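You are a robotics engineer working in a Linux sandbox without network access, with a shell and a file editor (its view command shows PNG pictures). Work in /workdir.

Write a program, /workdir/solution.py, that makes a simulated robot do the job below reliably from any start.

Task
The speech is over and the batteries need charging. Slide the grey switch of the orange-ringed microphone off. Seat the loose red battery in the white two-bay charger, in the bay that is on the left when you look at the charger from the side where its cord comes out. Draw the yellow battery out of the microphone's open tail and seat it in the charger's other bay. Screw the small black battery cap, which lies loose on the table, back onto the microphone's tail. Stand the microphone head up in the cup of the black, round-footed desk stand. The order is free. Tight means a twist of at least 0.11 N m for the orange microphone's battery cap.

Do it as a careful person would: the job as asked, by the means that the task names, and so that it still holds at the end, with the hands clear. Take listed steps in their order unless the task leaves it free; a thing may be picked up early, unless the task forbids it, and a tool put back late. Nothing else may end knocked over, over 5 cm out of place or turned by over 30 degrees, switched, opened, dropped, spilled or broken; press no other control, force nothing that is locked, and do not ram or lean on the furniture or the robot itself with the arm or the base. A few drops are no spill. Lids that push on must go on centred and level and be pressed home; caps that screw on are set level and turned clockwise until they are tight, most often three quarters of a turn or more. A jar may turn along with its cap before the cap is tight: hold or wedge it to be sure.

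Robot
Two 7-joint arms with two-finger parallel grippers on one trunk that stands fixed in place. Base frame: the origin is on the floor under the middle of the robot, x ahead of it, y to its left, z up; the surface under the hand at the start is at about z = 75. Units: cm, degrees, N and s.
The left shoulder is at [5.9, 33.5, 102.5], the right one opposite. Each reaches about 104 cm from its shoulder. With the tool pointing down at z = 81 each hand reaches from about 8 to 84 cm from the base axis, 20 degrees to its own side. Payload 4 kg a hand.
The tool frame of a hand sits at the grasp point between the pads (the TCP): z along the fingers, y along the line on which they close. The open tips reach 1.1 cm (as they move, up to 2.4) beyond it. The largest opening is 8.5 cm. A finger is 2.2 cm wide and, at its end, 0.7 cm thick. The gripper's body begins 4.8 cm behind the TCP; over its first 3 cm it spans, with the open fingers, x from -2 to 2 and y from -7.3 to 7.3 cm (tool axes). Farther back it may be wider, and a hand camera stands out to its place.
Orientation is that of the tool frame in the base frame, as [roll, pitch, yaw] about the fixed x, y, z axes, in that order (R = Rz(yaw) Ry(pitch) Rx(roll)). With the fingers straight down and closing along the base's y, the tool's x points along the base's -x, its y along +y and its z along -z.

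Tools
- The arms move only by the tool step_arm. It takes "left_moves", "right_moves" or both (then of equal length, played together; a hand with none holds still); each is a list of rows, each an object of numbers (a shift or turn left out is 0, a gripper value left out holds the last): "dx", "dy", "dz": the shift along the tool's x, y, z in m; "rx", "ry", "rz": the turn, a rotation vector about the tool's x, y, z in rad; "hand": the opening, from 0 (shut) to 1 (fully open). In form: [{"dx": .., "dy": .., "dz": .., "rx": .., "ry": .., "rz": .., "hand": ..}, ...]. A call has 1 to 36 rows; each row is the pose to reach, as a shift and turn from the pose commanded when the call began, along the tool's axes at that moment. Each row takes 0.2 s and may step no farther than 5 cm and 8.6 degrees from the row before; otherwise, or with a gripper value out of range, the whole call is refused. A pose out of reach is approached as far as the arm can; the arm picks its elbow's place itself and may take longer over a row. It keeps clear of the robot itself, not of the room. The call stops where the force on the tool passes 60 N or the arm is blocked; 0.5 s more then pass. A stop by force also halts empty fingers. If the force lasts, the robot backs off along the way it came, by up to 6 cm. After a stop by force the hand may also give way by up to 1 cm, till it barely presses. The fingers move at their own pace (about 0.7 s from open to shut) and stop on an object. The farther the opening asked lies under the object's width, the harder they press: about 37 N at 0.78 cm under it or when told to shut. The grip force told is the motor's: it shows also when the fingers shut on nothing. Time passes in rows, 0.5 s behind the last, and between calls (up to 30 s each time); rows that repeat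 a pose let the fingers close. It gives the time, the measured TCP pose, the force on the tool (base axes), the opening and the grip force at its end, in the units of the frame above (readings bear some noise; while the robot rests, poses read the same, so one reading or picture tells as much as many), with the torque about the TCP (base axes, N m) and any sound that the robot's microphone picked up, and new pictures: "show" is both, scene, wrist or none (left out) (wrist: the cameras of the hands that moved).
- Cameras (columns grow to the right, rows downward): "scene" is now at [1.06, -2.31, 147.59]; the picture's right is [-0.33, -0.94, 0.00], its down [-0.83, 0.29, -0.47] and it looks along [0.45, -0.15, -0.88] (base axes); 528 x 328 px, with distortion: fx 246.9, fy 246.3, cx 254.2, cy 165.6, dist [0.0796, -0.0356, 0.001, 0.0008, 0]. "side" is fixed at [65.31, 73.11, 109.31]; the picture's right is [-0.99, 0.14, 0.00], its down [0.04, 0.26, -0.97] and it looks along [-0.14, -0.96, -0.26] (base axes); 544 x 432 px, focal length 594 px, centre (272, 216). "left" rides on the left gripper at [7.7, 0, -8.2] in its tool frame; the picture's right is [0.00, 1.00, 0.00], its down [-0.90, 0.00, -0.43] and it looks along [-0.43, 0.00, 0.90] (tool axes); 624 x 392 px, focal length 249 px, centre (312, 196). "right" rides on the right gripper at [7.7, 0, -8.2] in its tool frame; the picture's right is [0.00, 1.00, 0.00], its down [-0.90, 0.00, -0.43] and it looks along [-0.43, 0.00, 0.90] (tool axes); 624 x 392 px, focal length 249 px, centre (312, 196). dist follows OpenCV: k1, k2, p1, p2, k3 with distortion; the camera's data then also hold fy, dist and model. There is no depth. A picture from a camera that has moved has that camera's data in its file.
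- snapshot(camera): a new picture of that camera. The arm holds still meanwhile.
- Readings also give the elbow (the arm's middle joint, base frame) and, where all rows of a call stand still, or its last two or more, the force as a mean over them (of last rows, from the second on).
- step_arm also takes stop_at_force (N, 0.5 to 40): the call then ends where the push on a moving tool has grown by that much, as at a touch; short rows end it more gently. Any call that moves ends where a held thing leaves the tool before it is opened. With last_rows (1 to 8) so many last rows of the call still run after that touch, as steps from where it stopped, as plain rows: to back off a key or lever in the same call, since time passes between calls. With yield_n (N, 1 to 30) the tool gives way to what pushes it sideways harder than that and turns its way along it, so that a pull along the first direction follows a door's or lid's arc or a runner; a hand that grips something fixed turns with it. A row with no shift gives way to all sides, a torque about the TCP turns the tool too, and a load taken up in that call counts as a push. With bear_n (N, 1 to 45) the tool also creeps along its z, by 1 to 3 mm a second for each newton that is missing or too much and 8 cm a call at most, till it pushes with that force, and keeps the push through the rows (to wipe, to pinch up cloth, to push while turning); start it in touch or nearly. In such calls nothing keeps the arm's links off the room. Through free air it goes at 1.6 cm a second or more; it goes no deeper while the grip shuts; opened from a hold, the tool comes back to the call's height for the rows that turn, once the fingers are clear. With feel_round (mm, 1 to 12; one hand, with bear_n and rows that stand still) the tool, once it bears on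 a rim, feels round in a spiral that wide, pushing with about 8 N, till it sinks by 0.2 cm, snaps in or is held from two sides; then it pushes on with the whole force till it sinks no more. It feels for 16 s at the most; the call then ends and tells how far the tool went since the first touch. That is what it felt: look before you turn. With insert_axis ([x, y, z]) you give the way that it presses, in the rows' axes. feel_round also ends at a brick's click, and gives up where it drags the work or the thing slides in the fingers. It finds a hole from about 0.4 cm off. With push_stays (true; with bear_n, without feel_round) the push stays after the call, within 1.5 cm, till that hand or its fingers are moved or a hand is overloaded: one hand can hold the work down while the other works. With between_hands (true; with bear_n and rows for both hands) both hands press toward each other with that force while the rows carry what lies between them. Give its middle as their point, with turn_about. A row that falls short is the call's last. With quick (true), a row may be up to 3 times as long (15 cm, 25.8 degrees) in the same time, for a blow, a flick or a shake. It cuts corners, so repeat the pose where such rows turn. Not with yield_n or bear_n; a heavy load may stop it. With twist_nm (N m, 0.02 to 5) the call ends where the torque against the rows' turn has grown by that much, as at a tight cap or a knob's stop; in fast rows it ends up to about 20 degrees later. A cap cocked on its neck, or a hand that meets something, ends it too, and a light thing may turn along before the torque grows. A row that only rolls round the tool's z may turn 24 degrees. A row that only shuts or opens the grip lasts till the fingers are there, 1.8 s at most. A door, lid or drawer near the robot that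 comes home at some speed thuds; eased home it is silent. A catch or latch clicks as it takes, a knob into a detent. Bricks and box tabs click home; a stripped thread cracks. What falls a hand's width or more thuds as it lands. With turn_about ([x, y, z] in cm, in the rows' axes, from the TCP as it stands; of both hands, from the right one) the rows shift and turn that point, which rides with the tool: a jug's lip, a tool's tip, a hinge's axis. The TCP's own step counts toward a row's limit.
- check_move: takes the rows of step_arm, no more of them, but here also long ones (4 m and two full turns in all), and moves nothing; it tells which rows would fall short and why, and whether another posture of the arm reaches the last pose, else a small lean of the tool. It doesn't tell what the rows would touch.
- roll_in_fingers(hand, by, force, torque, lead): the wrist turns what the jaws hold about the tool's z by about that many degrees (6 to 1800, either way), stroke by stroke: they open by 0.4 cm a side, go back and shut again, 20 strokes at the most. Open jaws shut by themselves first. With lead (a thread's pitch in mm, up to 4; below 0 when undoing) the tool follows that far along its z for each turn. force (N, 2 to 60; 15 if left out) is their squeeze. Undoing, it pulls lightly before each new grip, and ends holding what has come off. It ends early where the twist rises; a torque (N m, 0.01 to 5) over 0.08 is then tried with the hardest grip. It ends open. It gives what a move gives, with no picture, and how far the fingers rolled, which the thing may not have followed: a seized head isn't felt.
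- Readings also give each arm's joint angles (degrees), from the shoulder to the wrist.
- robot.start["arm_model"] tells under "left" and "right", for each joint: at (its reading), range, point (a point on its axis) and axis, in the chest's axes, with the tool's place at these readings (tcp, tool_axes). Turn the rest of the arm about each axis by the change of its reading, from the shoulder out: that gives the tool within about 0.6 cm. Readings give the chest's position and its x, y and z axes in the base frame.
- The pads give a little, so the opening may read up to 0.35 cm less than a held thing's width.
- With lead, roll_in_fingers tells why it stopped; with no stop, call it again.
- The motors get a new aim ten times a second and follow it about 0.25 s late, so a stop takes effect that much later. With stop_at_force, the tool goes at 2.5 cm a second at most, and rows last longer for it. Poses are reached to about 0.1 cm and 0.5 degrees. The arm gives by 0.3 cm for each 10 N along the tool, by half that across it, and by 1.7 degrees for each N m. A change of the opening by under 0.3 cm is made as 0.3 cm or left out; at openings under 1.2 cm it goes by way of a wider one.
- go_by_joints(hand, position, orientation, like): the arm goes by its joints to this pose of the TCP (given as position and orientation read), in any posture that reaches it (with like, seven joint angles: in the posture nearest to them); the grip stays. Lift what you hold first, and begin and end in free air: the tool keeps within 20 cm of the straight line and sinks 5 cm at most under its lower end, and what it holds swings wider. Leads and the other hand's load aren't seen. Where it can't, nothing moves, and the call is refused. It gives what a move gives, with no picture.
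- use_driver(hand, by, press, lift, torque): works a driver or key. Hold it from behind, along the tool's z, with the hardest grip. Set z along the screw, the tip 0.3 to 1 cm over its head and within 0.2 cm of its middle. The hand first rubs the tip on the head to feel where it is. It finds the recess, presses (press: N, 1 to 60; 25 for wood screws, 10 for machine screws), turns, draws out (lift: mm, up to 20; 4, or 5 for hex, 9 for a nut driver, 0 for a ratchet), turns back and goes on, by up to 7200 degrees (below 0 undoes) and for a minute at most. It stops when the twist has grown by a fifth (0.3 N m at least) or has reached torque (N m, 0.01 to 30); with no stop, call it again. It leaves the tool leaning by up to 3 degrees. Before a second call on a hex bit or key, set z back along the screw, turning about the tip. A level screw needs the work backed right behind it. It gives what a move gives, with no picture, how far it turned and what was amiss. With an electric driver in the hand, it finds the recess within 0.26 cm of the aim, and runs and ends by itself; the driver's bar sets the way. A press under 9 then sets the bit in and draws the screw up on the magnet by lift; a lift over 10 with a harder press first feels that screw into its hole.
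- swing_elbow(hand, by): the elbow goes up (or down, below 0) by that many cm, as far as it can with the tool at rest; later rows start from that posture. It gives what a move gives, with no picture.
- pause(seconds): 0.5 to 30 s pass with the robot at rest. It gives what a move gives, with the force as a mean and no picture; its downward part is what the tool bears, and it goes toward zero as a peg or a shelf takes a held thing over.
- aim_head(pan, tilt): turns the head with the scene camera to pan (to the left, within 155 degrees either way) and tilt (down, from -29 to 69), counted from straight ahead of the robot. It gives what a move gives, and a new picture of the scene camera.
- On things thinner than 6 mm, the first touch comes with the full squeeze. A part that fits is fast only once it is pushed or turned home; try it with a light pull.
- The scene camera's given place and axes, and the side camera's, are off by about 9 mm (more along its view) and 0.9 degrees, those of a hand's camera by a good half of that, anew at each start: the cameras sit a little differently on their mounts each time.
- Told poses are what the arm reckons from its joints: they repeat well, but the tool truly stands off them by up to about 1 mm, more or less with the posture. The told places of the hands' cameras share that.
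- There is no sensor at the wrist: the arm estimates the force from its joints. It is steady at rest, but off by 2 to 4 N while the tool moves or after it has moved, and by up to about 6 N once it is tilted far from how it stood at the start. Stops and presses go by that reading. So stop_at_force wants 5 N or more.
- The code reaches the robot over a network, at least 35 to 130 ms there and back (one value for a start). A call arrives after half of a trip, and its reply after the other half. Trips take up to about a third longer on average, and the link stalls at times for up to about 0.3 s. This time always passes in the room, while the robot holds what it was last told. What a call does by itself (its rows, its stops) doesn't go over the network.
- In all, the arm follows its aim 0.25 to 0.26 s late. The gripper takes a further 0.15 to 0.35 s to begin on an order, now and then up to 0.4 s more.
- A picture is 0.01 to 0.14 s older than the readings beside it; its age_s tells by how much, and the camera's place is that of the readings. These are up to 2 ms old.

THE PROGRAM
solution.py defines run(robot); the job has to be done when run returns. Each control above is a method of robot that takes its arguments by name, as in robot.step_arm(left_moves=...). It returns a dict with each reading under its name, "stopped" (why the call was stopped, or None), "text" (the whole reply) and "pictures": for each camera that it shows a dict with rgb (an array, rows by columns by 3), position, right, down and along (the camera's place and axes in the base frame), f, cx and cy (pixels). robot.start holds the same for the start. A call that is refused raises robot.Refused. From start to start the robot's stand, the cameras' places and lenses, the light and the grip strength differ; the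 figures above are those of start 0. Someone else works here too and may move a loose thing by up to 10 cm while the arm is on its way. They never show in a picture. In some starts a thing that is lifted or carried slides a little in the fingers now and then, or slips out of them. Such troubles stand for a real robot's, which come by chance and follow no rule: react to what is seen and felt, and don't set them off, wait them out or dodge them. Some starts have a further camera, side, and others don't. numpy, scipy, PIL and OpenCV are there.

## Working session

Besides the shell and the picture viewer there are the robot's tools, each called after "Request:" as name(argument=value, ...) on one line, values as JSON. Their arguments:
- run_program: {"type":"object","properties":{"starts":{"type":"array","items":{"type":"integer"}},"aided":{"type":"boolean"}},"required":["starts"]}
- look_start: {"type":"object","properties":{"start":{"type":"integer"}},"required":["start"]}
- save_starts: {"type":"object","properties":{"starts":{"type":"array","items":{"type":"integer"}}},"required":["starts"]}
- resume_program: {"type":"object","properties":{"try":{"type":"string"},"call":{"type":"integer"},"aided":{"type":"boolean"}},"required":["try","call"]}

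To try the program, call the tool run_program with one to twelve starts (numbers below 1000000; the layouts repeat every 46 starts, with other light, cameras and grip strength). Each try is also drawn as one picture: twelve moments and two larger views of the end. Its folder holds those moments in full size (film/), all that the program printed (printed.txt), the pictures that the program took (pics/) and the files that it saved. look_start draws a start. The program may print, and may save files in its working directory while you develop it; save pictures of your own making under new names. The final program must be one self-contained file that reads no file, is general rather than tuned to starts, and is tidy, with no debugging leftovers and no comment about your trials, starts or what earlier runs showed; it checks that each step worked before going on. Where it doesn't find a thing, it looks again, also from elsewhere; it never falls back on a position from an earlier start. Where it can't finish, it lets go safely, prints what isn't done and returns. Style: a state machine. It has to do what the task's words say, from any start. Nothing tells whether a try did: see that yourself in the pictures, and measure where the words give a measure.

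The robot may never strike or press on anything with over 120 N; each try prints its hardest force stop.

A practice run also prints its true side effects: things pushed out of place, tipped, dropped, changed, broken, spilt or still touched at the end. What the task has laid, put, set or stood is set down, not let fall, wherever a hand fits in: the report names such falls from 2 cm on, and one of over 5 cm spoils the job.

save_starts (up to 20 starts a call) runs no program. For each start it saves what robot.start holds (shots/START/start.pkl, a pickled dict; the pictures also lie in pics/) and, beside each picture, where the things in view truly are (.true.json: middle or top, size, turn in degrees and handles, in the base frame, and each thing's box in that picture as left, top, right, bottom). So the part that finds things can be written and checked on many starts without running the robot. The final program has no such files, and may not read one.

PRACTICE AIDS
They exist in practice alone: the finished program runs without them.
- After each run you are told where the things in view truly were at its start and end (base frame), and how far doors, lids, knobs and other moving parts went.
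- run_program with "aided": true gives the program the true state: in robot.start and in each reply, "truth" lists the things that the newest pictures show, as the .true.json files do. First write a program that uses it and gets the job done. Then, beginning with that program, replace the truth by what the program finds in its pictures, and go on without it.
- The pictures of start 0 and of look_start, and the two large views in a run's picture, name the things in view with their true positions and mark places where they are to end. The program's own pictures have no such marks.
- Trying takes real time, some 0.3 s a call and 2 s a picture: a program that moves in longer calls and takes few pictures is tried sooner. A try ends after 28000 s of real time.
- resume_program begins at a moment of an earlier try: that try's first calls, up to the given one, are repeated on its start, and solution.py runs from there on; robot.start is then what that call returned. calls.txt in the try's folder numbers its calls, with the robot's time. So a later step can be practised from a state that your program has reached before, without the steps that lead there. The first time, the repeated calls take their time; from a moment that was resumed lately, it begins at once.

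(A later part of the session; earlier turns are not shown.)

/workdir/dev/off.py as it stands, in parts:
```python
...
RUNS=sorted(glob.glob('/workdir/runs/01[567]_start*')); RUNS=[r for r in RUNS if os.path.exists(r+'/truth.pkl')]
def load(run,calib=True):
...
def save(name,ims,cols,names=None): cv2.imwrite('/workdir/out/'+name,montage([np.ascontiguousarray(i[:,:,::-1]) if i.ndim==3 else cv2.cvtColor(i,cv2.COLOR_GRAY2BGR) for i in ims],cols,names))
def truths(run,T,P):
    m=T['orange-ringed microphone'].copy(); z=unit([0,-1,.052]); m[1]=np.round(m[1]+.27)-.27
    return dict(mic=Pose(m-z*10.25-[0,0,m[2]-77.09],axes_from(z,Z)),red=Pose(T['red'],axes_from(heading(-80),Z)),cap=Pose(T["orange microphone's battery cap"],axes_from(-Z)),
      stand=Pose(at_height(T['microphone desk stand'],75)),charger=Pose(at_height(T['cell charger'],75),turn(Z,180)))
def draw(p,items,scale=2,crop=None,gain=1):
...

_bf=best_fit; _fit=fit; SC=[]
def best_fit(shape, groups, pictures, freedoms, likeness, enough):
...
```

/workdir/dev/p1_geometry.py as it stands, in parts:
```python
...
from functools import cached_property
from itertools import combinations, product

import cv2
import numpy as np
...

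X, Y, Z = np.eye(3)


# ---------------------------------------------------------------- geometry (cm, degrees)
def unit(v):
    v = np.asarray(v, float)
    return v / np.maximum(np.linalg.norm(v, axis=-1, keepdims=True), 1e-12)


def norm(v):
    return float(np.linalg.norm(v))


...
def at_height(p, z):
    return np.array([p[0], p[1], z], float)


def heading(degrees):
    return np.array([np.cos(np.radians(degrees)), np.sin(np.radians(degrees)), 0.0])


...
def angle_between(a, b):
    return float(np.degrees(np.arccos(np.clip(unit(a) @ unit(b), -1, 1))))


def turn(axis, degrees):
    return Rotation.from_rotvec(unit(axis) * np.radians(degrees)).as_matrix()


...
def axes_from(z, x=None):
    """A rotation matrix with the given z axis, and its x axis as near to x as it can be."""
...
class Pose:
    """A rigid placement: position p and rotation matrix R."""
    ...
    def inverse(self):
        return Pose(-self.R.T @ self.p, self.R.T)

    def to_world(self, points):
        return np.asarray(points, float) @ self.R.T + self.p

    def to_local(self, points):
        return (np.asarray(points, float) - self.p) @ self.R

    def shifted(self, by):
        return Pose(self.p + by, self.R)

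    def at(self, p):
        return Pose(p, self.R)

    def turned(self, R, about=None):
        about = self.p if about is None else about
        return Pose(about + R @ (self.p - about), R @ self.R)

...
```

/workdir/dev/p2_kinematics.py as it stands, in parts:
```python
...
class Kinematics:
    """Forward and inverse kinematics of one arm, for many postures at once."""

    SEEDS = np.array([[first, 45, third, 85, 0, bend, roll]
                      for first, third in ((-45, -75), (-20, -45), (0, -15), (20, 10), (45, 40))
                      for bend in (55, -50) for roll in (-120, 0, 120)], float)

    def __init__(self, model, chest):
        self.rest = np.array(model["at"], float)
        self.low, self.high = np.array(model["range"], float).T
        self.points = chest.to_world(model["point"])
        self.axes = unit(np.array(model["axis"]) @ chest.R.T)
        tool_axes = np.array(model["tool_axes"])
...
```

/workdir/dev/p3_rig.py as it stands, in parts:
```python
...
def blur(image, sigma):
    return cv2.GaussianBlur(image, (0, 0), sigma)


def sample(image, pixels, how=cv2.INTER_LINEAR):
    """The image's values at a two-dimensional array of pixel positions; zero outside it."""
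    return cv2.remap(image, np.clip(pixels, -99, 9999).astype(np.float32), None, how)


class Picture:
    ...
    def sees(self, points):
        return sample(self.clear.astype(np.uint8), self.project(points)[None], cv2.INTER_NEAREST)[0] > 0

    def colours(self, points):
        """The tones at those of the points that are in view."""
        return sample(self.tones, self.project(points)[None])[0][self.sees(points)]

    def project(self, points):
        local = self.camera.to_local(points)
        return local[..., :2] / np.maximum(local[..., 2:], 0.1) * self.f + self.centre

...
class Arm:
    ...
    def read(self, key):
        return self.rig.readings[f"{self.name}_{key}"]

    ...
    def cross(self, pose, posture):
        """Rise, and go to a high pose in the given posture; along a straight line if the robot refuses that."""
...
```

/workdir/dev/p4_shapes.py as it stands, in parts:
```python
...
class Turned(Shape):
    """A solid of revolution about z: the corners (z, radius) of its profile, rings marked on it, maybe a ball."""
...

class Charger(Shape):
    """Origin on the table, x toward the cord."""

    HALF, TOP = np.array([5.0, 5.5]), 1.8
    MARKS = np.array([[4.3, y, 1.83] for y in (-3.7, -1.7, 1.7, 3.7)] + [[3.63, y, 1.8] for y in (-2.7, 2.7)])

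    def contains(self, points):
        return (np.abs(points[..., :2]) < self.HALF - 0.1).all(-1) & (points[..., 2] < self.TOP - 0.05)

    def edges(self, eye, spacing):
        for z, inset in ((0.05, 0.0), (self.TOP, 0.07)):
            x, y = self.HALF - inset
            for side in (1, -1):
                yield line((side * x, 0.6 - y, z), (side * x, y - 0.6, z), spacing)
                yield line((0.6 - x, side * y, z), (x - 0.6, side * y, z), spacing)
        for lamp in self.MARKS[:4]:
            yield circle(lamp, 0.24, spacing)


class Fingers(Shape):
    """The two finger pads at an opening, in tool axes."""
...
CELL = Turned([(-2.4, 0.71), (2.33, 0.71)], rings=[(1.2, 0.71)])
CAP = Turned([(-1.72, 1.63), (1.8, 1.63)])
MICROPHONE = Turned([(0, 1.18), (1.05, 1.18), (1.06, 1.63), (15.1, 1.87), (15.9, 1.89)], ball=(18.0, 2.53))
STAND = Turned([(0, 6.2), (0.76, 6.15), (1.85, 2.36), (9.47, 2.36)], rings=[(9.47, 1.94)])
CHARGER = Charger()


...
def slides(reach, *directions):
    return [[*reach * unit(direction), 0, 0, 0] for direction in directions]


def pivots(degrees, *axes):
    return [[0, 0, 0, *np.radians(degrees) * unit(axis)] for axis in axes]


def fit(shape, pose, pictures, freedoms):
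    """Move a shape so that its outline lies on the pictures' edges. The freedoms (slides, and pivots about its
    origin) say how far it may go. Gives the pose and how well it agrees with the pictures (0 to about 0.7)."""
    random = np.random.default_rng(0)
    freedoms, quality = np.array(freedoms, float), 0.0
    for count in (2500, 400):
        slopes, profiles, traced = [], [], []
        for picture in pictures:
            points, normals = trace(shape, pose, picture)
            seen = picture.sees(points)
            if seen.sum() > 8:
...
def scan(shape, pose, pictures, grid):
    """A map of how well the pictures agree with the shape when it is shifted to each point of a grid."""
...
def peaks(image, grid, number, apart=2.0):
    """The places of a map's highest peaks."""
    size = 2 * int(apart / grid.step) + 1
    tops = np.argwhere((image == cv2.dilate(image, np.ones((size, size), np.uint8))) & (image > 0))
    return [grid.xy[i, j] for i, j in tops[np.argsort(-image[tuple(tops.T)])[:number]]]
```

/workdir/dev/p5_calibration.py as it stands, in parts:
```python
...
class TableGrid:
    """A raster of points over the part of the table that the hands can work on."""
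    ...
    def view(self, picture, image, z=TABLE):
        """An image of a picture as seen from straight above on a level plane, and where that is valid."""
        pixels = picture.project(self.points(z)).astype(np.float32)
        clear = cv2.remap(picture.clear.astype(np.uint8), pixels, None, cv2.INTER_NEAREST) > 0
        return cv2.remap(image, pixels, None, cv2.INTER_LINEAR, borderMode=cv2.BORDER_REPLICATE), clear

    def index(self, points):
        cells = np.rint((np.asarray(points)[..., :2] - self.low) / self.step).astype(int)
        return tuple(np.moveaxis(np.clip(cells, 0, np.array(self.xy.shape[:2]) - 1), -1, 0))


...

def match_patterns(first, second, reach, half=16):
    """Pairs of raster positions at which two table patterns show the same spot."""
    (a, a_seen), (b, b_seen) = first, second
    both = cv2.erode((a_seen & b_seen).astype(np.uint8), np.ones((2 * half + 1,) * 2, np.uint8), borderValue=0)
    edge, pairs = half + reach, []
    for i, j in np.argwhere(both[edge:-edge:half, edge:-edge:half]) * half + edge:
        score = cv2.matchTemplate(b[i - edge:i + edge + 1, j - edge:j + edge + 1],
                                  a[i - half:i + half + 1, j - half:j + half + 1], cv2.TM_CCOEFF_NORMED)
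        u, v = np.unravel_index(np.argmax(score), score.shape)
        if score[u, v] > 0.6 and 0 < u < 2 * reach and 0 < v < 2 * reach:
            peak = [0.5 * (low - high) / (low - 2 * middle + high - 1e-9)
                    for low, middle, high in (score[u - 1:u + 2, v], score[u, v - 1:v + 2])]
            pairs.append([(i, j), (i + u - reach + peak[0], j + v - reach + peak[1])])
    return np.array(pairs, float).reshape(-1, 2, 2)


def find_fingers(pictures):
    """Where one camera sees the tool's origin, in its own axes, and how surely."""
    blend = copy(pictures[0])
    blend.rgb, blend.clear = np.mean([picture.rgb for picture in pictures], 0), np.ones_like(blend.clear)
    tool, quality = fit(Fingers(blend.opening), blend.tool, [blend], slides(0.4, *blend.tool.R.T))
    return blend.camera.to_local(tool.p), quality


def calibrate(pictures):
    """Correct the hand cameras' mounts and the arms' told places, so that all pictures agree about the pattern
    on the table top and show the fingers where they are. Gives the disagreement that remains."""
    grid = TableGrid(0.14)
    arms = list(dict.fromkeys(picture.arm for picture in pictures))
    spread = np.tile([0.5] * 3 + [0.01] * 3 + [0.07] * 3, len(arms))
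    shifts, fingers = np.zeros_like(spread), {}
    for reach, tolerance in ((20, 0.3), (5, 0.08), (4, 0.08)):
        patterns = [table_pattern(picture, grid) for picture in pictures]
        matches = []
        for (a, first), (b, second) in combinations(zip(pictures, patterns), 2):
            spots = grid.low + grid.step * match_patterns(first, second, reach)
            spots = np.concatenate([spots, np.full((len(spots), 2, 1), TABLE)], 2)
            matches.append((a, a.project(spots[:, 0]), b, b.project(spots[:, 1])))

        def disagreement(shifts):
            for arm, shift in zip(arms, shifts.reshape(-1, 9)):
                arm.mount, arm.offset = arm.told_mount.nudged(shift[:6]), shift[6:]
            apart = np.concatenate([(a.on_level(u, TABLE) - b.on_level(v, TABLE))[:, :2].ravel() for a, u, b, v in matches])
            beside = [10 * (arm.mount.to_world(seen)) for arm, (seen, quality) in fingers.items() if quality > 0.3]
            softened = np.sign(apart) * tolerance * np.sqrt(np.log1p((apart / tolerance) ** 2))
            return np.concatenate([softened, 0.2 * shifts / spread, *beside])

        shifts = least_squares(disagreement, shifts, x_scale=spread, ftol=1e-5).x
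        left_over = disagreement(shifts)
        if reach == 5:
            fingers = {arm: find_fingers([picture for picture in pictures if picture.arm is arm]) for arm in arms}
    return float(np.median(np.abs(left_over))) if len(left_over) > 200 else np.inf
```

View /workdir/out/a.png

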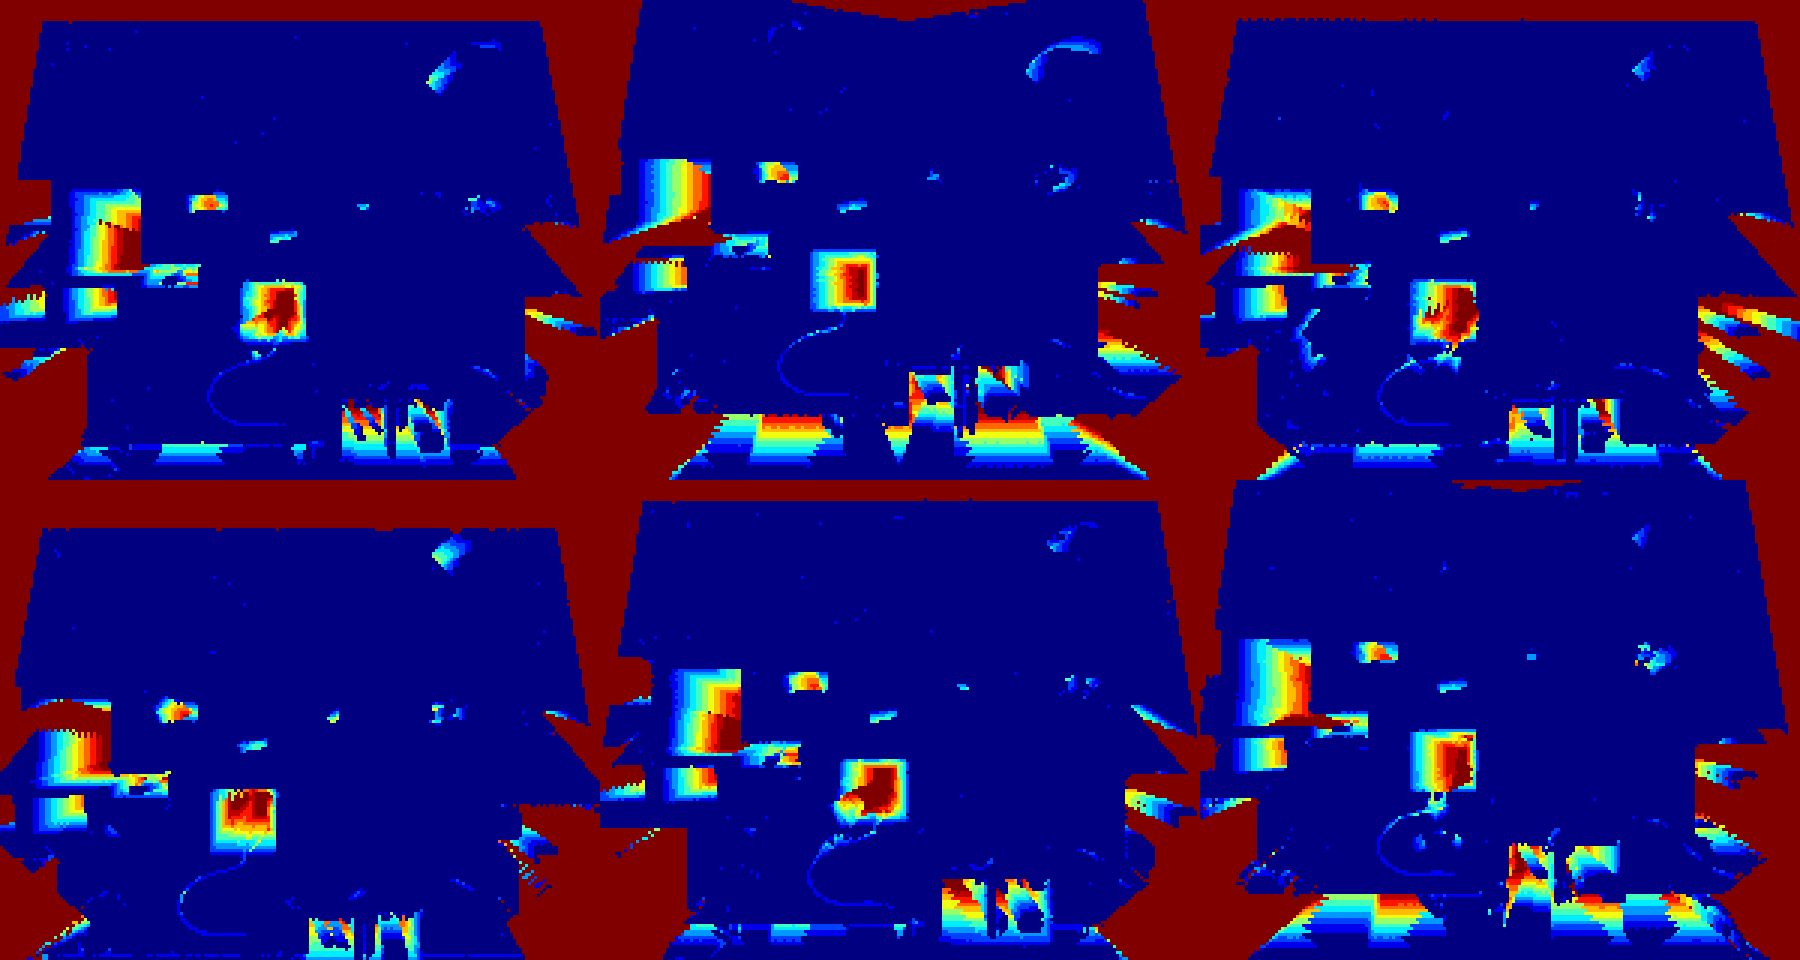

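```bash
cd /workdir/dev; cat > p6_finding.py <<'E'
# ---------------------------------------------------------------- colours

def ramp(value, zero, one):
    return np.clip((value - zero) / (one - zero), 0, 1)


def warm(hue, width):
    """A test for a vivid colour between yellow (hue 0) and red (hue 1)."""
    def test(colours):
        red, green, blue = np.moveaxis(colours, -1, 0)
        off_hue = np.abs((red - green) / np.maximum(red - blue, 0.01) - hue)
        return ramp(red - blue, 0.45, 0.8) * ramp(off_hue, 1.6 * width, width)
    return test


RED, ORANGE, YELLOW = warm(1.0, 0.18), warm(0.38, 0.28), warm(0.12, 0.17)


def white(colours):
    return ramp(colours.min(-1), 1.3, 1.9)


def silver(colours):
    return ramp(colours.min(-1), 0.9, 1.5)


def black(colours):
    return ramp(colours.max(-1), 1.6, 1.1) * ramp(colours[..., 0] - colours[..., 2], 0.3, 0.12)


def mean_share(values):
    values = np.concatenate(values)
    return float(values.sum() / (len(values) + 2))


def share(test, points, pictures):
    """How many of the points pass a colour test, over the pictures that show them."""
    return mean_share([test(picture.colours(points)) for picture in pictures])


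def band(test, shape, pose, low, high, pictures):
    """How much of a band round a turned shape passes a colour test."""
    sides = [pose.to_world(shape.facing(pose.to_local(picture.camera.p), low, high)) for picture in pictures]
    return mean_share([test(picture.colours(side)) for picture, side in zip(pictures, sides)])


def disc(radius):
    return cv2.getStructuringElement(cv2.MORPH_ELLIPSE, (2 * int(radius) + 1,) * 2)


def patches(test, pictures, grid, z, width, number):
    """The places at height z at which patches of a colour, not much wider than that, stand out most."""
    views = [grid.view(picture, test(picture.tones).astype(np.float32), z) for picture in pictures]
    colour = sum(image * clear for image, clear in views) / (sum(clear for _, clear in views) + 0.5)
    narrow = cv2.morphologyEx(colour, cv2.MORPH_TOPHAT, disc(0.75 * width / grid.step))
    spots = peaks(blur(narrow, (0.5 + 0.25 * width) / grid.step), grid, number, apart=width)
    return [at_height(spot, z) for spot in spots]


# ---------------------------------------------------------------- the things of the job

def lying(point, degrees, tilt=0.0):
    """The pose of a turned shape that lies with its z axis at that bearing, and its x axis up."""
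    return Pose(point, axes_from(heading(degrees) + Z * np.tan(np.radians(tilt)), Z))


def on_level(reach, degrees=0.0):
    """The freedoms of a thing on a level surface."""
    return slides(reach, X, Y) + (pivots(degrees, Z) if degrees else [])


def propped(reach, degrees):
    """The further freedoms of a thing that lies on something else."""
    return slides(reach, Z) + pivots(degrees, X, Y)


class Thing:
    """A thing of the job: its shape, how it is told by its colours, and where it was last seen."""

    name, shape, width = None, None, None
    enough = 0.2
    pose = None

    def likeness(self, pose, pictures):
        """How well the colours suit the thing at a pose, from 0 to 1."""
        low, high = self.shape.profile[[0, -1], 0]
        return band(black, self.shape, pose, low + 0.3, high - 0.3, pictures)

    def guesses(self, pictures, grid):
        """Rounds of the search, the usual way to rest first: groups of likely poses, and their freedoms."""
        raise NotImplementedError

    def match(self, guess, pictures, freedoms):
        pose, quality = fit(self.shape, guess, pictures, freedoms)
        return quality * self.likeness(pose, pictures), pose

    def search(self, pictures, grid):
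        """The thing's pose in the pictures, or None. Of each group of guesses the two likeliest are fitted."""
        for groups, freedoms in self.guesses(pictures, grid):
            rated = [sorted([(self.likeness(guess, pictures), guess) for guess in group], key=first)[-2:] for group in groups]
            matches = [self.match(guess, pictures, freedoms) for promise, guess in sum(rated, []) if promise > 0.15]
            score, pose = max(matches, key=first, default=(0, None))
            if score > self.enough:
                return pose
        return None

    def confirm(self, pictures, freedoms):
        """Whether the pictures show the thing near its pose; if so, the pose is corrected."""
        score, pose = self.match(self.pose, pictures, freedoms)
        if score > 0.7 * self.enough:
            self.pose = pose
        return self.pose is pose

    def outlined(self, poses, pictures, grid):
        """Guesses by the outline alone, for a thing that rests in one of the given ways."""
        found = []
        for pose in poses:
            scores = scan(self.shape, pose, pictures, grid)
            found += [(scores[grid.index(spot)], pose.at(at_height(spot, pose.p[2]))) for spot in peaks(scores, grid, 3)]
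        return [[pose] for _, pose in sorted(found, key=first)[-4:]]


class Cell(Thing):
    """A battery; its z axis points to the white plus end."""

    shape, width, enough = CELL, 1.4, 0.27

    def __init__(self, name, colour, side):
        self.name, self.colour = name, colour
        self.bay = lying([0, 2.7 * side, ChargerShape.TOP + self.width / 2], 0)

    def likeness(self, pose, pictures):
        beyond = max(band(self.colour, CELL, pose.shifted(way), -2, 0.8, pictures) for way in (2 * pose.y, -2 * pose.y))
        return (ramp(band(self.colour, CELL, pose, -2.1, 0.9, pictures), 0, 0.55) * (1 - beyond)
                * band(white, CELL, pose, 1.45, 2.1, pictures) ** 0.5)

    def guesses(self, pictures, grid):
        for height, freedoms in ((0, []), (2.2, propped(0.8, 12)), (0.9, propped(0.8, 12))):
            spots = patches(self.colour, pictures, grid, TABLE + height + 1, 2.0, 8)
            yield ([[lying(spot - 0.3 * Z + 0.6 * heading(a), a) for a in range(half, half + 180, 20)]
                    for spot in spots for half in (0, 180)], on_level(0.8, 14) + freedoms)


class Microphone(Thing):
    """Its origin is the end of its threaded neck, and z points to its head."""

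    name, shape, width, enough = "microphone", MICROPHONE, 3.55, 0.16
    NECK_HEIGHT, TILT, KNOB_HEIGHT = 1.56, 3.0, 2.35

    def likeness(self, pose, pictures):
        head = share(silver, pose.to_world([[x, y, 18.3] for x in (-1, 0, 1) for y in (-1, 0, 1)]), pictures)
        return (ramp(band(ORANGE, self.shape, pose, 15.2, 15.8, pictures), -0.3, 0.5) * ramp(head, -0.3, 0.6)
                * band(black, self.shape, pose, 2, 14, pictures))

    def guesses(self, pictures, grid):
        spots = patches(ORANGE, pictures, grid, TABLE + 3.6, 1.8, 12)
        for height, freedoms in ((0, []), (1, propped(1.5, 6))):
            yield ([[lying(at_height(spot, TABLE + self.NECK_HEIGHT + height) - 15.5 * heading(a), a, self.TILT)
                     for a in range(0, 360, 10)] for spot in spots], on_level(1.6, 8) + freedoms)

    def knob(self, pictures):
        """The switch's grey knob: how far it is from the neck's end and how far round from the x axis, or None."""
        along, around = np.arange(7.5, 13.5, 0.05), np.arange(-90, 90, 1.5)
        spokes = np.array([heading(a) for a in around])
        points = self.pose.to_world(along[:, None, None] * Z + self.KNOB_HEIGHT * spokes)
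        total, weight = 0, 0.3
        for picture in pictures:
            facing = (unit(picture.camera.p - points) * (spokes @ self.pose.R.T)).sum(-1) > 0.35
            seen = facing * picture.sees(points.reshape(-1, 3)).reshape(facing.shape)
            total = total + seen * np.log(sample(picture.tones.min(2), picture.project(points)) + 0.3)
            weight = weight + seen
        tones = cv2.blur((total / weight).astype(np.float32), (13, 15))
        raised = tones[22:-22] - np.maximum(tones[:-44], tones[44:])
        i, j = np.unravel_index(np.argmax(raised[16:]), raised[16:].shape)
        DBG.append((raised[16+i,j], total/weight))
        return (along[38 + i], around[j]) if raised[16 + i, j] > 0.15 else None


class Cap(Thing):
    """The battery cap; its z axis points to its mouth."""

    name, shape, width, enough = "battery cap", CAP, 3.3, 0.3

    def guesses(self, pictures, grid):
        yield self.outlined([Pose(Z * (TABLE + 1.8), axes_from(-Z))], pictures, grid), on_level(0.6)
        yield self.outlined([lying(Z * (TABLE + 1.65), a) for a in range(0, 180, 20)], pictures, grid), on_level(0.6, 16)


class Stand(Thing):
    name, shape, enough = "desk stand", STAND, 0.32
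    FLOOR, RIM = 2.0, 9.5

    def guesses(self, pictures, grid):
        yield self.outlined([Pose(TABLE * Z)], pictures, grid), on_level(0.6)


class Charger(Thing):
    name, shape, enough = "charger", ChargerShape(), 0.13

    def likeness(self, pose, pictures):
        top = pose.to_world([[x, y, self.shape.TOP] for x in (-4, 3) for y in (-4.7, 0, 4.7)])
        beside = pose.to_world([[x, y, 0] for x in (-7.5, 0, 7.5) for y in (-8, 0, 8) if x or y])
        return share(white, top, pictures) * (1 - 0.6 * share(white, beside, pictures))

    def guesses(self, pictures, grid):
        spots = patches(white, pictures, grid, TABLE + self.shape.TOP, 10, 5)
        yield [[Pose(at_height(spot, TABLE), turn(Z, a)) for a in range(0, 180, 15)] for spot in spots], on_level(1.5, 12)

    def marked(self, pose, pictures):
        """How much darker than the plain top it is where the lamps and plus signs belong, on the cord's side."""
        marks, plain = (share(lambda colours: colours[:, 1], pose.to_world(points), pictures)
                        for points in (self.shape.MARKS, self.shape.MARKS * [0.8, 0, 1]))
        return max(1 - marks / max(plain, 0.1), 0.0)

    def search(self, pictures, grid):
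        found = super().search(pictures, grid)
        if found is None:
            return None
        turns = [self.match(found.turned(turn(Z, a)), pictures, on_level(0.7, 2)) for a in range(0, 360, 90)]
        turns = sorted([(score * self.marked(pose, pictures), pose) for score, pose in turns], key=first)
        return turns[-1][1] if turns[-1][0] > 1.5 * turns[-2][0] + 0.005 else None
E
python3 - <<'E'
s=open('p4_shapes.py').read()
s=s.replace("class Charger(Shape)","class ChargerShape(Shape)").replace("CHARGER = Charger()\n","")
s=s.replace("STAND = Turned","CAPPED = Turned([(-2.65, 1.63), (0.95, 1.63), (15.1, 1.87), (15.9, 1.89)], ball=MICROPHONE.ball)\nSTAND = Turned")
s=s.replace('''def pivots(degrees, *axes):
    return [[0, 0, 0, *np.radians(degrees) * unit(axis)] for axis in axes]''','''def pivots(degrees, *axes, lever=(0, 0, 0)):
    """Freedoms to turn about axes through a point, from which the lever leads to the shape's origin."""
    return [np.radians(degrees) * np.append(np.cross(unit(axis), lever), unit(axis)) for axis in axes]''')
s=s.replace("The freedoms (slides, and pivots about its\n    origin) say how far it may go. Gives","The freedoms (slides and pivots)\n    say how far it may go. Gives")
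open('p4_shapes.py','w').write(s)
s=open('p1_geometry.py').read()
s=s.replace("from itertools import combinations, product\n","from itertools import combinations, product\nfrom operator import itemgetter\n").replace("X, Y, Z = np.eye(3)\n","X, Y, Z = np.eye(3)\nfirst = itemgetter(0)\n")
open('p1_geometry.py','w').write(s)
s=open('p2_kinematics.py').read()
s=s.replace("[[first, 45, third, 85, 0, bend, roll]","[[swivel, 45, twist, 85, 0, bend, roll]").replace("for first, third in","for swivel, twist in")
open('p2_kinematics.py','w').write(s)
s=open('p5_calibration.py').read()
s=s.replace("def match_patterns(first, second,","def match_patterns(one, other,").replace("= first, second","= one, other").replace("for (a, first), (b, second) in","for (a, one), (b, other) in").replace("match_patterns(first, second, reach)","match_patterns(one, other, reach)")
open('p5_calibration.py','w').write(s)
s=open('off.py').read()
s=s[:s.index("_bf=best_fit")]+'''DBG=[]
def err(res,true,axis='z'): return 'NONE' if res is None else f"e={norm(res.p-true.p):.2f},{angle_between(getattr(res,axis),getattr(true,axis)):.1f}"
'''
open('off.py','w').write(s)
E
cat > /tmp/t2.py <<'E'
exec(open('/workdir/dev/off.py').read())
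grid=TableGrid(.4); ims=[]; rng=np.random.default_rng(1)
for run in RUNS:
    arms,P,T=load(run); tr=truths(run,T,P); out=[run[-7:]]
    for p in P[8:]:
        th,key,fr,ax={'charger':(Charger(),'charger',on_level(.6,4),'x'),'chargershut':(Charger(),'charger',on_level(.6,4),'x'),'red':(Cell('r',RED,1),'red',on_level(.6,8),'z'),'cap':(Cap(),'cap',on_level(.6),'z'),'stand':(Stand(),'stand',on_level(.6),'z')}.get(p.tag,(Microphone(),'mic',on_level(.8,3),'z'))
        th.pose=tr[key].shifted(np.append(rng.uniform(-.3,.3,2),0))
        sc,pose=th.match(th.pose,[p],fr); out.append(f"{p.tag[:3]} {sc:.2f} {err(pose,tr[key],ax)[2:]}")
        if key=='mic':
            th.pose=pose; k=th.knob([p]); out.append(f"k={k and np.round(k,1)} {DBG[-1][0]:.2f}")
            if len(ims)<18: ims.append(cv2.resize(np.clip(DBG[-1][1]*100+100,0,255).astype(np.uint8),None,fx=2,fy=2))
    print(*out,sep=' | ')
save('a.png',ims,6)
E
python3 /tmp/t2.py
```

```text
_start1 | sta 0.37 0.12,0.0 | bod 0.33 0.11,0.1 | k=[11.1  0. ] 0.42 | bod 0.29 0.10,0.1 | k=[11.1  1.5] 0.63
_start2 | cha 0.49 0.15,0.1 | cha 0.42 0.10,0.1 | bod 0.28 0.04,0.0 | k=[11.1  0. ] 0.41 | bod 0.21 0.05,0.1 | k=[11.2  1.5] 0.53
_start3 | cha 0.38 0.31,0.1 | cha 0.21 0.44,0.1 | red 0.48 0.16,0.1 | cap 0.45 0.14,0.0 | sta 0.37 0.32,0.0 | tai 0.29 0.26,0.1 | k=[11.   1.5] 0.56 | bod 0.35 0.10,0.2 | k=[11.  0.] 0.37 | bod 0.21 0.15,0.0 | k=[11.2  1.5] 0.63
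_start4 | cha 0.46 0.15,0.1 | cha 0.38 0.13,0.1 | cap 0.54 0.22,0.0 | sta 0.45 0.28,0.0 | tai 0.41 0.19,0.2 | k=[10.9  0. ] 0.57 | bod 0.33 0.06,0.1 | k=[11.1  0. ] 0.40 | bod 0.30 0.11,0.0 | k=[11.1  1.5] 0.56
_start5 | cha 0.47 0.01,0.0 | cha 0.45 0.03,0.0 | red 0.46 0.09,0.6 | cap 0.49 0.04,0.0 | sta 0.42 0.05,0.0 | tai 0.37 0.05,0.0 | k=[10.9  1.5] 0.44 | bod 0.30 0.06,0.0 | k=[11.  0.] 0.38 | bod 0.15 0.02,0.1 | k=[11.2  1.5] 0.56
_start6 | cha 0.45 0.15,0.0 | cha 0.42 0.06,0.1 | red 0.00 1.02,1.4 | cap 0.46 0.11,0.0 | sta 0.36 0.14,0.0 | tai 0.41 0.06,0.2 | k=[10.9  0. ] 0.51 | bod 0.39 0.02,0.0 | k=[11.  0.] 0.35 | bod 0.32 0.06,0.0 | k=[11.1  1.5] 0.57
_start7 | cha 0.44 0.08,0.0 | cha 0.46 0.04,0.0 | red 0.44 0.00,0.2 | cap 0.52 0.07,0.0 | sta 0.37 0.08,0.0 | tai 0.37 0.07,0.2 | k=[10.9  0. ] 0.54 | bod 0.23 0.02,0.2 | k=[11.1  0. ] 0.37 | bod 0.23 0.05,0.0 | k=[11.2  0. ] 0.68
start16 | cha 0.48 0.14,0.1 | cha 0.47 0.09,0.2 | red 0.48 0.06,0.3 | cap 0.45 0.09,0.0 | sta 0.34 0.06,0.0 | tai 0.32 0.06,0.0 | k=[10.9  0. ] 0.59 | bod 0.28 0.06,0.0 | k=[11.1  0. ] 0.39 | bod 0.29 0.08,0.2 | k=[10.9  1.5] 0.60
start22 | cha 0.50 0.02,0.0 | cha 0.41 0.02,0.0 | red 0.49 0.04,0.1 | cap 0.48 0.04,0.0 | sta 0.36 0.04,0.0 | tai 0.37 0.03,0.1 | k=[10.9  0. ] 0.59 | bod 0.38 0.04,0.0 | k=[11.1  0. ] 0.39 | bod 0.28 0.01,0.0 | k=[11.1  1.5] 0.64
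start38 | cha 0.49 0.05,0.1 | cha 0.45 0.03,0.1 | red 0.50 0.04,0.0 | cap 0.55 0.03,0.0 | sta 0.36 0.04,0.0 | tai 0.42 0.02,0.1 | k=[10.9  0. ] 0.54 | bod 0.36 0.08,0.1 | k=[11.1  0. ] 0.36 | bod 0.31 0.03,0.1 | k=[11.1  1.5] 0.58
start48 | cha 0.44 0.06,0.0 | cha 0.38 0.06,0.0 | red 0.45 0.09,0.2 | cap 0.55 0.04,0.0 | sta 0.38 0.07,0.0 | tai 0.40 0.08,0.0 | k=[10.9  1.5] 0.51 | bod 0.35 0.19,0.0 | k=[11.1  0. ] 0.38 | bod 0.20 0.36,0.0 | k=[11.1  1.5] 0.56
start57 | cha 0.48 0.09,0.1 | cha 0.31 0.03,0.0 | red 0.49 0.05,0.3 | cap 0.56 0.01,0.0 | sta 0.39 0.02,0.0 | tai 0.41 0.02,0.0 | k=[10.9  1.5] 0.50 | bod 0.32 0.01,0.1 | k=[11.1  0. ] 0.40 | bod 0.28 0.07,0.1 | k=[11.1  1.5] 0.53
start58 | cha 0.47 0.05,0.1 | cha 0.44 0.02,0.1 | red 0.44 0.10,0.1 | cap 0.48 0.10,0.0 | sta 0.33 0.07,0.0 | tai 0.34 0.09,0.1 | k=[10.9  1.5] 0.46 | bod 0.35 0.08,0.1 | k=[11.1 -1.5] 0.38 | bod 0.28 0.04,0.2 | k=[11.2  1.5] 0.55
```

View /workdir/out/a.png

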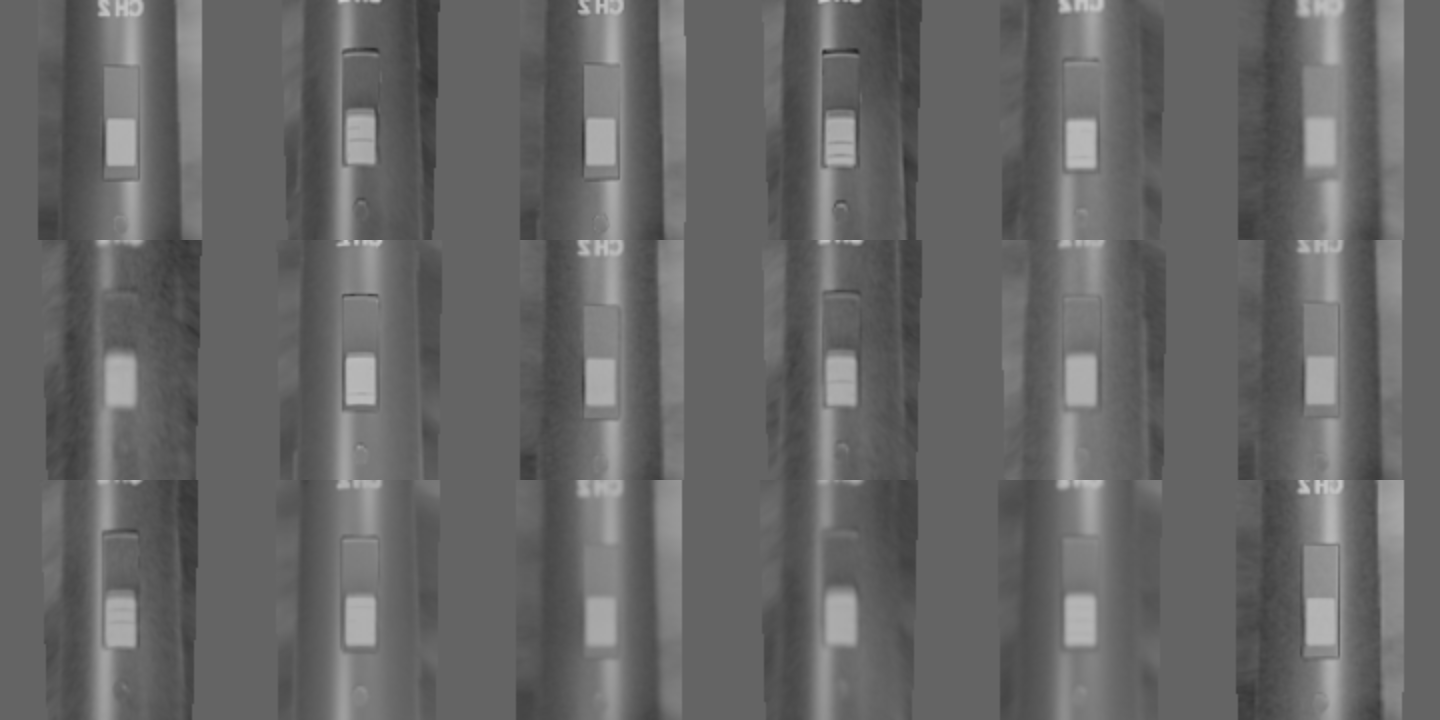

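```bash
cd /workdir/dev; cat > /tmp/t2.py <<'E'
exec(open('/workdir/dev/off.py').read())
for run in [RUNS[i] for i in (1,2,3,10)]:
    arms,P,T=load(run,False); tr=truths(run,T,P); res=calibrate(P[:8]); print(run[-7:],res,[(a.told_mount.inverse()@a.mount).p.round(2) for a in arms.values()],[a.offset for a in arms.values()])
    for h in arms: print('  fingers',h,find_fingers([p for p in P[:8] if p.arm is arms[h]])[1], end='')
    print()
    for p in P[8:]:
        th,key,fr,ax={'charger':(Charger(),'charger',on_level(.6,4),'x'),'chargershut':(Charger(),'charger',on_level(.6,4),'x'),'red':(Cell('r',RED,1),'red',on_level(.6,8),'z'),'cap':(Cap(),'cap',on_level(.6),'z'),'stand':(Stand(),'stand',on_level(.6),'z')}.get(p.tag,(Microphone(),'mic',on_level(.8,3),'z'))
        sc,pose=th.match(tr[key],[p],fr); s2,pose2=th.match(tr[key],[p],fr+slides(.5,Z)); s3,pose3=th.match(tr[key],P[:8],fr)
        f,q=fit(Fingers(p.opening),p.tool,[p],slides(.3,*p.tool.R.T))
        print('  ',p.tag,f'{sc:.2f}',pose.p-tr[key].p,f'{s2:.2f}',pose2.p-tr[key].p,'survey',pose3.p-tr[key].p,'tool x',p.tool.x.round(1),'fing',p.tool.to_local(f.p),round(q,2))
E
python3 /tmp/t2.py
```

```text
_start2 0.027879413066126676 [array([-0.08,  0.13,  0.48]), array([-0.3 ,  0.15,  0.23])] [array([-0.07,  0.03,  0.01]), array([ 0.07, -0.03,  0.03])]
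  fingers left 0.6339332788395489  fingers right 0.6097772346339259
   charger 0.48 [-0.16  0.01  0.  ] 0.48 [-0.16  0.   -0.03] survey [-0.01 -0.01  0.  ] tool x [-1.  0.  0.] fing [0. 0. 0.] 0.0
   chargershut 0.42 [-0.1   0.01  0.  ] 0.49 [-0.11  0.01 -0.11] survey [-0.01 -0.01  0.  ] tool x [-1.  0.  0.] fing [0. 0. 0.] 0.0
   body 0.29 [ 0.04 -0.02  0.  ] 0.31 [ 0.02 -0.    0.1 ] survey [ 0.02 -0.01  0.  ] tool x [-0.   0.9  0.3] fing [0. 0. 0.] 0.0
   body2 0.20 [-0.01 -0.04  0.  ] 0.22 [-0.02 -0.04  0.06] survey [ 0.02 -0.01  0.  ] tool x [-0.  1. -0.] fing [0. 0. 0.] 0.0
_start3 0.0457881908461 [array([ 0.03,  0.52, -0.99]), array([-0.19,  0.43,  0.02])] [array([-0.21, -0.02, -0.09]), array([0.21, 0.02, 0.07])]
  fingers left 0.6186220929213251  fingers right 0.5863198057752929
   charger 0.38 [-0.32  0.05  0.  ] 0.48 [-0.3   0.05 -0.22] survey [ 0.09 -0.04  0.  ] tool x [-1.  0.  0.] fing [0. 0. 0.] 0.0
   chargershut 0.21 [-0.41  0.15  0.  ] 0.47 [-0.27  0.06 -0.3 ] survey [ 0.09 -0.04  0.  ] tool x [-1.  0. -0.] fing [0. 0. 0.] 0.0
   red 0.48 [-0.14 -0.07  0.  ] 0.48 [-0.15 -0.03 -0.08] survey [0.09 0.01 0.  ] tool x [ 0.2 -1.   0. ] fing [0. 0. 0.] 0.0
   cap 0.45 [-0.1   0.09  0.  ] 0.46 [-0.11  0.1  -0.29] survey [0.08 0.04 0.  ] tool x [ 0.7 -0.3  0.6] fing [0. 0. 0.] 0.0
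   stand 0.37 [-0.29  0.15  0.  ] 0.40 [-0.1   0.11 -0.32] survey [0.09 0.07 0.  ] tool x [ 0.6 -0.1  0.8] fing [0. 0. 0.] 0.0
   tail 0.28 [-0.14  0.23  0.  ] 0.37 [-0.16  0.04 -0.2 ] survey [0.1  0.05 0.  ] tool x [-0.  -0.8  0.6] fing [0. 0. 0.] 0.0
   body 0.35 [0.1  0.03 0.  ] 0.36 [0.09 0.03 0.07] survey [0.1  0.05 0.  ] tool x [0.  0.9 0.3] fing [0. 0. 0.] 0.0
   body2 0.21 [ 0.13 -0.05  0.  ] 0.21 [ 0.13 -0.06  0.03] survey [0.1  0.05 0.  ] tool x [ 0.  1. -0.] fing [0. 0. 0.] 0.0
_start4 0.02211785775852498 [array([-0.2 ,  0.38, -0.73]), array([-0.27,  0.53,  0.54])] [array([0.04, 0.03, 0.05]), array([-0.04, -0.03,  0.01])]
  fingers left 0.6343630396544322  fingers right 0.6338637242573897
   charger 0.46 [-0.1  -0.11  0.  ] 0.51 [-0.09 -0.11 -0.14] survey [ 0.01 -0.03  0.  ] tool x [-1. -0.  0.] fing [0. 0. 0.] 0.0
   chargershut 0.38 [-0.1  -0.07  0.  ] 0.51 [-0.09 -0.08 -0.13] survey [ 0.01 -0.03  0.  ] tool x [-1. -0.  0.] fing [0. 0. 0.] 0.0
   cap 0.54 [-0.08 -0.19  0.  ] 0.56 [-0.09 -0.2  -0.08] survey [-0.02 -0.08  0.  ] tool x [ 0.7 -0.4  0.6] fing [0. 0. 0.] 0.0
   stand 0.45 [-0.1  -0.25  0.  ] 0.45 [-0.06 -0.27 -0.09] survey [-0.   -0.07  0.  ] tool x [ 0.6 -0.1  0.8] fing [0. 0. 0.] 0.0
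   tail 0.41 [-0.13 -0.13  0.  ] 0.41 [-0.14 -0.15 -0.02] survey [-0.03 -0.05  0.  ] tool x [-0.  -0.8  0.6] fing [0. 0. 0.] 0.0
   body 0.33 [-0.04 -0.04  0.  ] 0.35 [-0.06 -0.03  0.06] survey [-0.03 -0.05  0.  ] tool x [0.  0.9 0.3] fing [0. 0. 0.] 0.0
   body2 0.31 [-0.09 -0.08  0.  ] 0.28 [-0.08 -0.07  0.05] survey [-0.03 -0.05  0.  ] tool x [0. 1. 0.] fing [0. 0. 0.] 0.0
start48 0.03947093399322973 [array([-0.31, -0.3 , -0.98]), array([-0.24, -0.85,  0.76])] [array([-0.01,  0.09, -0.04]), array([ 0.01, -0.09, -0.07])]
  fingers left 0.6464152994925761  fingers right 0.5742761413129346
   charger 0.44 [-0.04  0.04  0.  ] 0.45 [-0.03  0.05 -0.03] survey [0.06 0.07 0.  ] tool x [-1.  0. -0.] fing [0. 0. 0.] 0.0
   chargershut 0.38 [-0.03  0.06  0.  ] 0.45 [-0.01  0.06 -0.14] survey [0.06 0.07 0.  ] tool x [-1.  0. -0.] fing [0. 0. 0.] 0.0
   red 0.45 [0.08 0.05 0.  ] 0.46 [0.09 0.   0.1 ] survey [0.09 0.09 0.  ] tool x [ 0.2 -1.  -0. ] fing [0. 0. 0.] 0.0
   cap 0.55 [0.03 0.02 0.  ] 0.55 [0.03 0.03 0.04] survey [-0.03  0.14  0.  ] tool x [ 0.7 -0.3  0.6] fing [0. 0. 0.] 0.0
   stand 0.38 [0.03 0.07 0.  ] 0.38 [0.01 0.08 0.04] survey [-0.02  0.09  0.  ] tool x [ 0.7 -0.2  0.7] fing [0. 0. 0.] 0.0
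   tail 0.40 [0.   0.08 0.  ] 0.40 [-0.01  0.08 -0.01] survey [0.01 0.17 0.  ] tool x [-0.  -0.8  0.6] fing [0. 0. 0.] 0.0
   body 0.35 [0.05 0.19 0.  ] 0.38 [ 0.05  0.16 -0.08] survey [0.01 0.17 0.  ] tool x [0.  0.9 0.3] fing [0. 0. 0.] 0.0
   body2 0.20 [0.01 0.37 0.  ] 0.29 [ 0.02  0.07 -0.2 ] survey [0.01 0.17 0.  ] tool x [0. 1. 0.] fing [0. 0. 0.] 0.0
```

```bash
cd /workdir/dev; cat > /tmp/t3.py <<'E'
import sys
exec(open('/workdir/dev/off.py').read())
src=open('/workdir/dev/p5_calibration.py').read()
V={'base':[], 'off.03':[('[0.07] * 3','[0.03] * 3')],'off.01':[('[0.07] * 3','[0.01] * 3')],'off.03,f25':[('[0.07] * 3','[0.03] * 3'),('10 * (arm','25 * (arm')],'off.03,f4':[('[0.07] * 3','[0.03] * 3'),('10 * (arm','4 * (arm')],'off.03,p.5':[('[0.07] * 3','[0.06] * 3'),('0.2 * shifts','0.5 * shifts'),('10 * (arm','20 * (arm')]}
for name in list(V)[int(sys.argv[1])::2]:
    s=src
    for a,b in V[name]: assert a in s; s=s.replace(a,b)
    exec(s); E={'left':[],'right':[]}; E2={'left':[],'right':[]}
    for run in RUNS:
        arms,P,T=load(run,False); tr=truths(run,T,P); res=calibrate(P[:8])
        for p in P[8:]:
            th,key,fr,ax={'charger':(Charger(),'charger',on_level(.6,4),'x'),'chargershut':(Charger(),'charger',on_level(.6,4),'x'),'red':(Cell('r',RED,1),'red',on_level(.6,8),'z'),'cap':(Cap(),'cap',on_level(.6),'z'),'stand':(Stand(),'stand',on_level(.6),'z')}.get(p.tag,(Microphone(),'mic',on_level(.8,3),'z'))
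            s2,pose2=th.match(tr[key],[p],fr+slides(.4,Z))
            if s2>.15 and key in('charger','mic'): E[p.arm.name].append(pose2.p-tr[key].p)
    print(name,*[f"{h} mean {np.mean(e,0)} sd {np.std(e,0)} max {np.abs(e).max(0)}" for h,e in E.items()],flush=True)
E
(python3 /tmp/t3.py 0 & python3 /tmp/t3.py 1; wait)
```

```text
off.03 left mean [-0.04 -0.   -0.04] sd [0.07 0.06 0.08] max [0.23 0.14 0.26] right mean [0.01 0.03 0.03] sd [0.05 0.06 0.07] max [0.12 0.17 0.2 ]
base left mean [-0.05 -0.   -0.04] sd [0.08 0.06 0.08] max [0.3  0.13 0.29] right mean [0.01 0.02 0.04] sd [0.05 0.06 0.07] max [0.14 0.16 0.21]
off.03,f25 left mean [-0.04 -0.   -0.05] sd [0.06 0.06 0.08] max [0.19 0.14 0.27] right mean [0.01 0.03 0.03] sd [0.04 0.05 0.07] max [0.12 0.15 0.19]
off.01 left mean [-0.02  0.   -0.05] sd [0.05 0.08 0.08] max [0.15 0.2  0.23] right mean [0.01 0.03 0.03] sd [0.04 0.06 0.07] max [0.09 0.2  0.21]
off.03,f4 left mean [-0.05  0.   -0.04] sd [0.08 0.06 0.09] max [0.28 0.14 0.29] right mean [0.01 0.02 0.03] sd [0.05 0.07 0.07] max [0.13 0.19 0.19]
off.03,p.5 left mean [-0.04 -0.   -0.05] sd [0.06 0.06 0.08] max [0.17 0.15 0.25] right mean [0.01 0.04 0.03] sd [0.04 0.05 0.07] max [0.11 0.16 0.2 ]
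```

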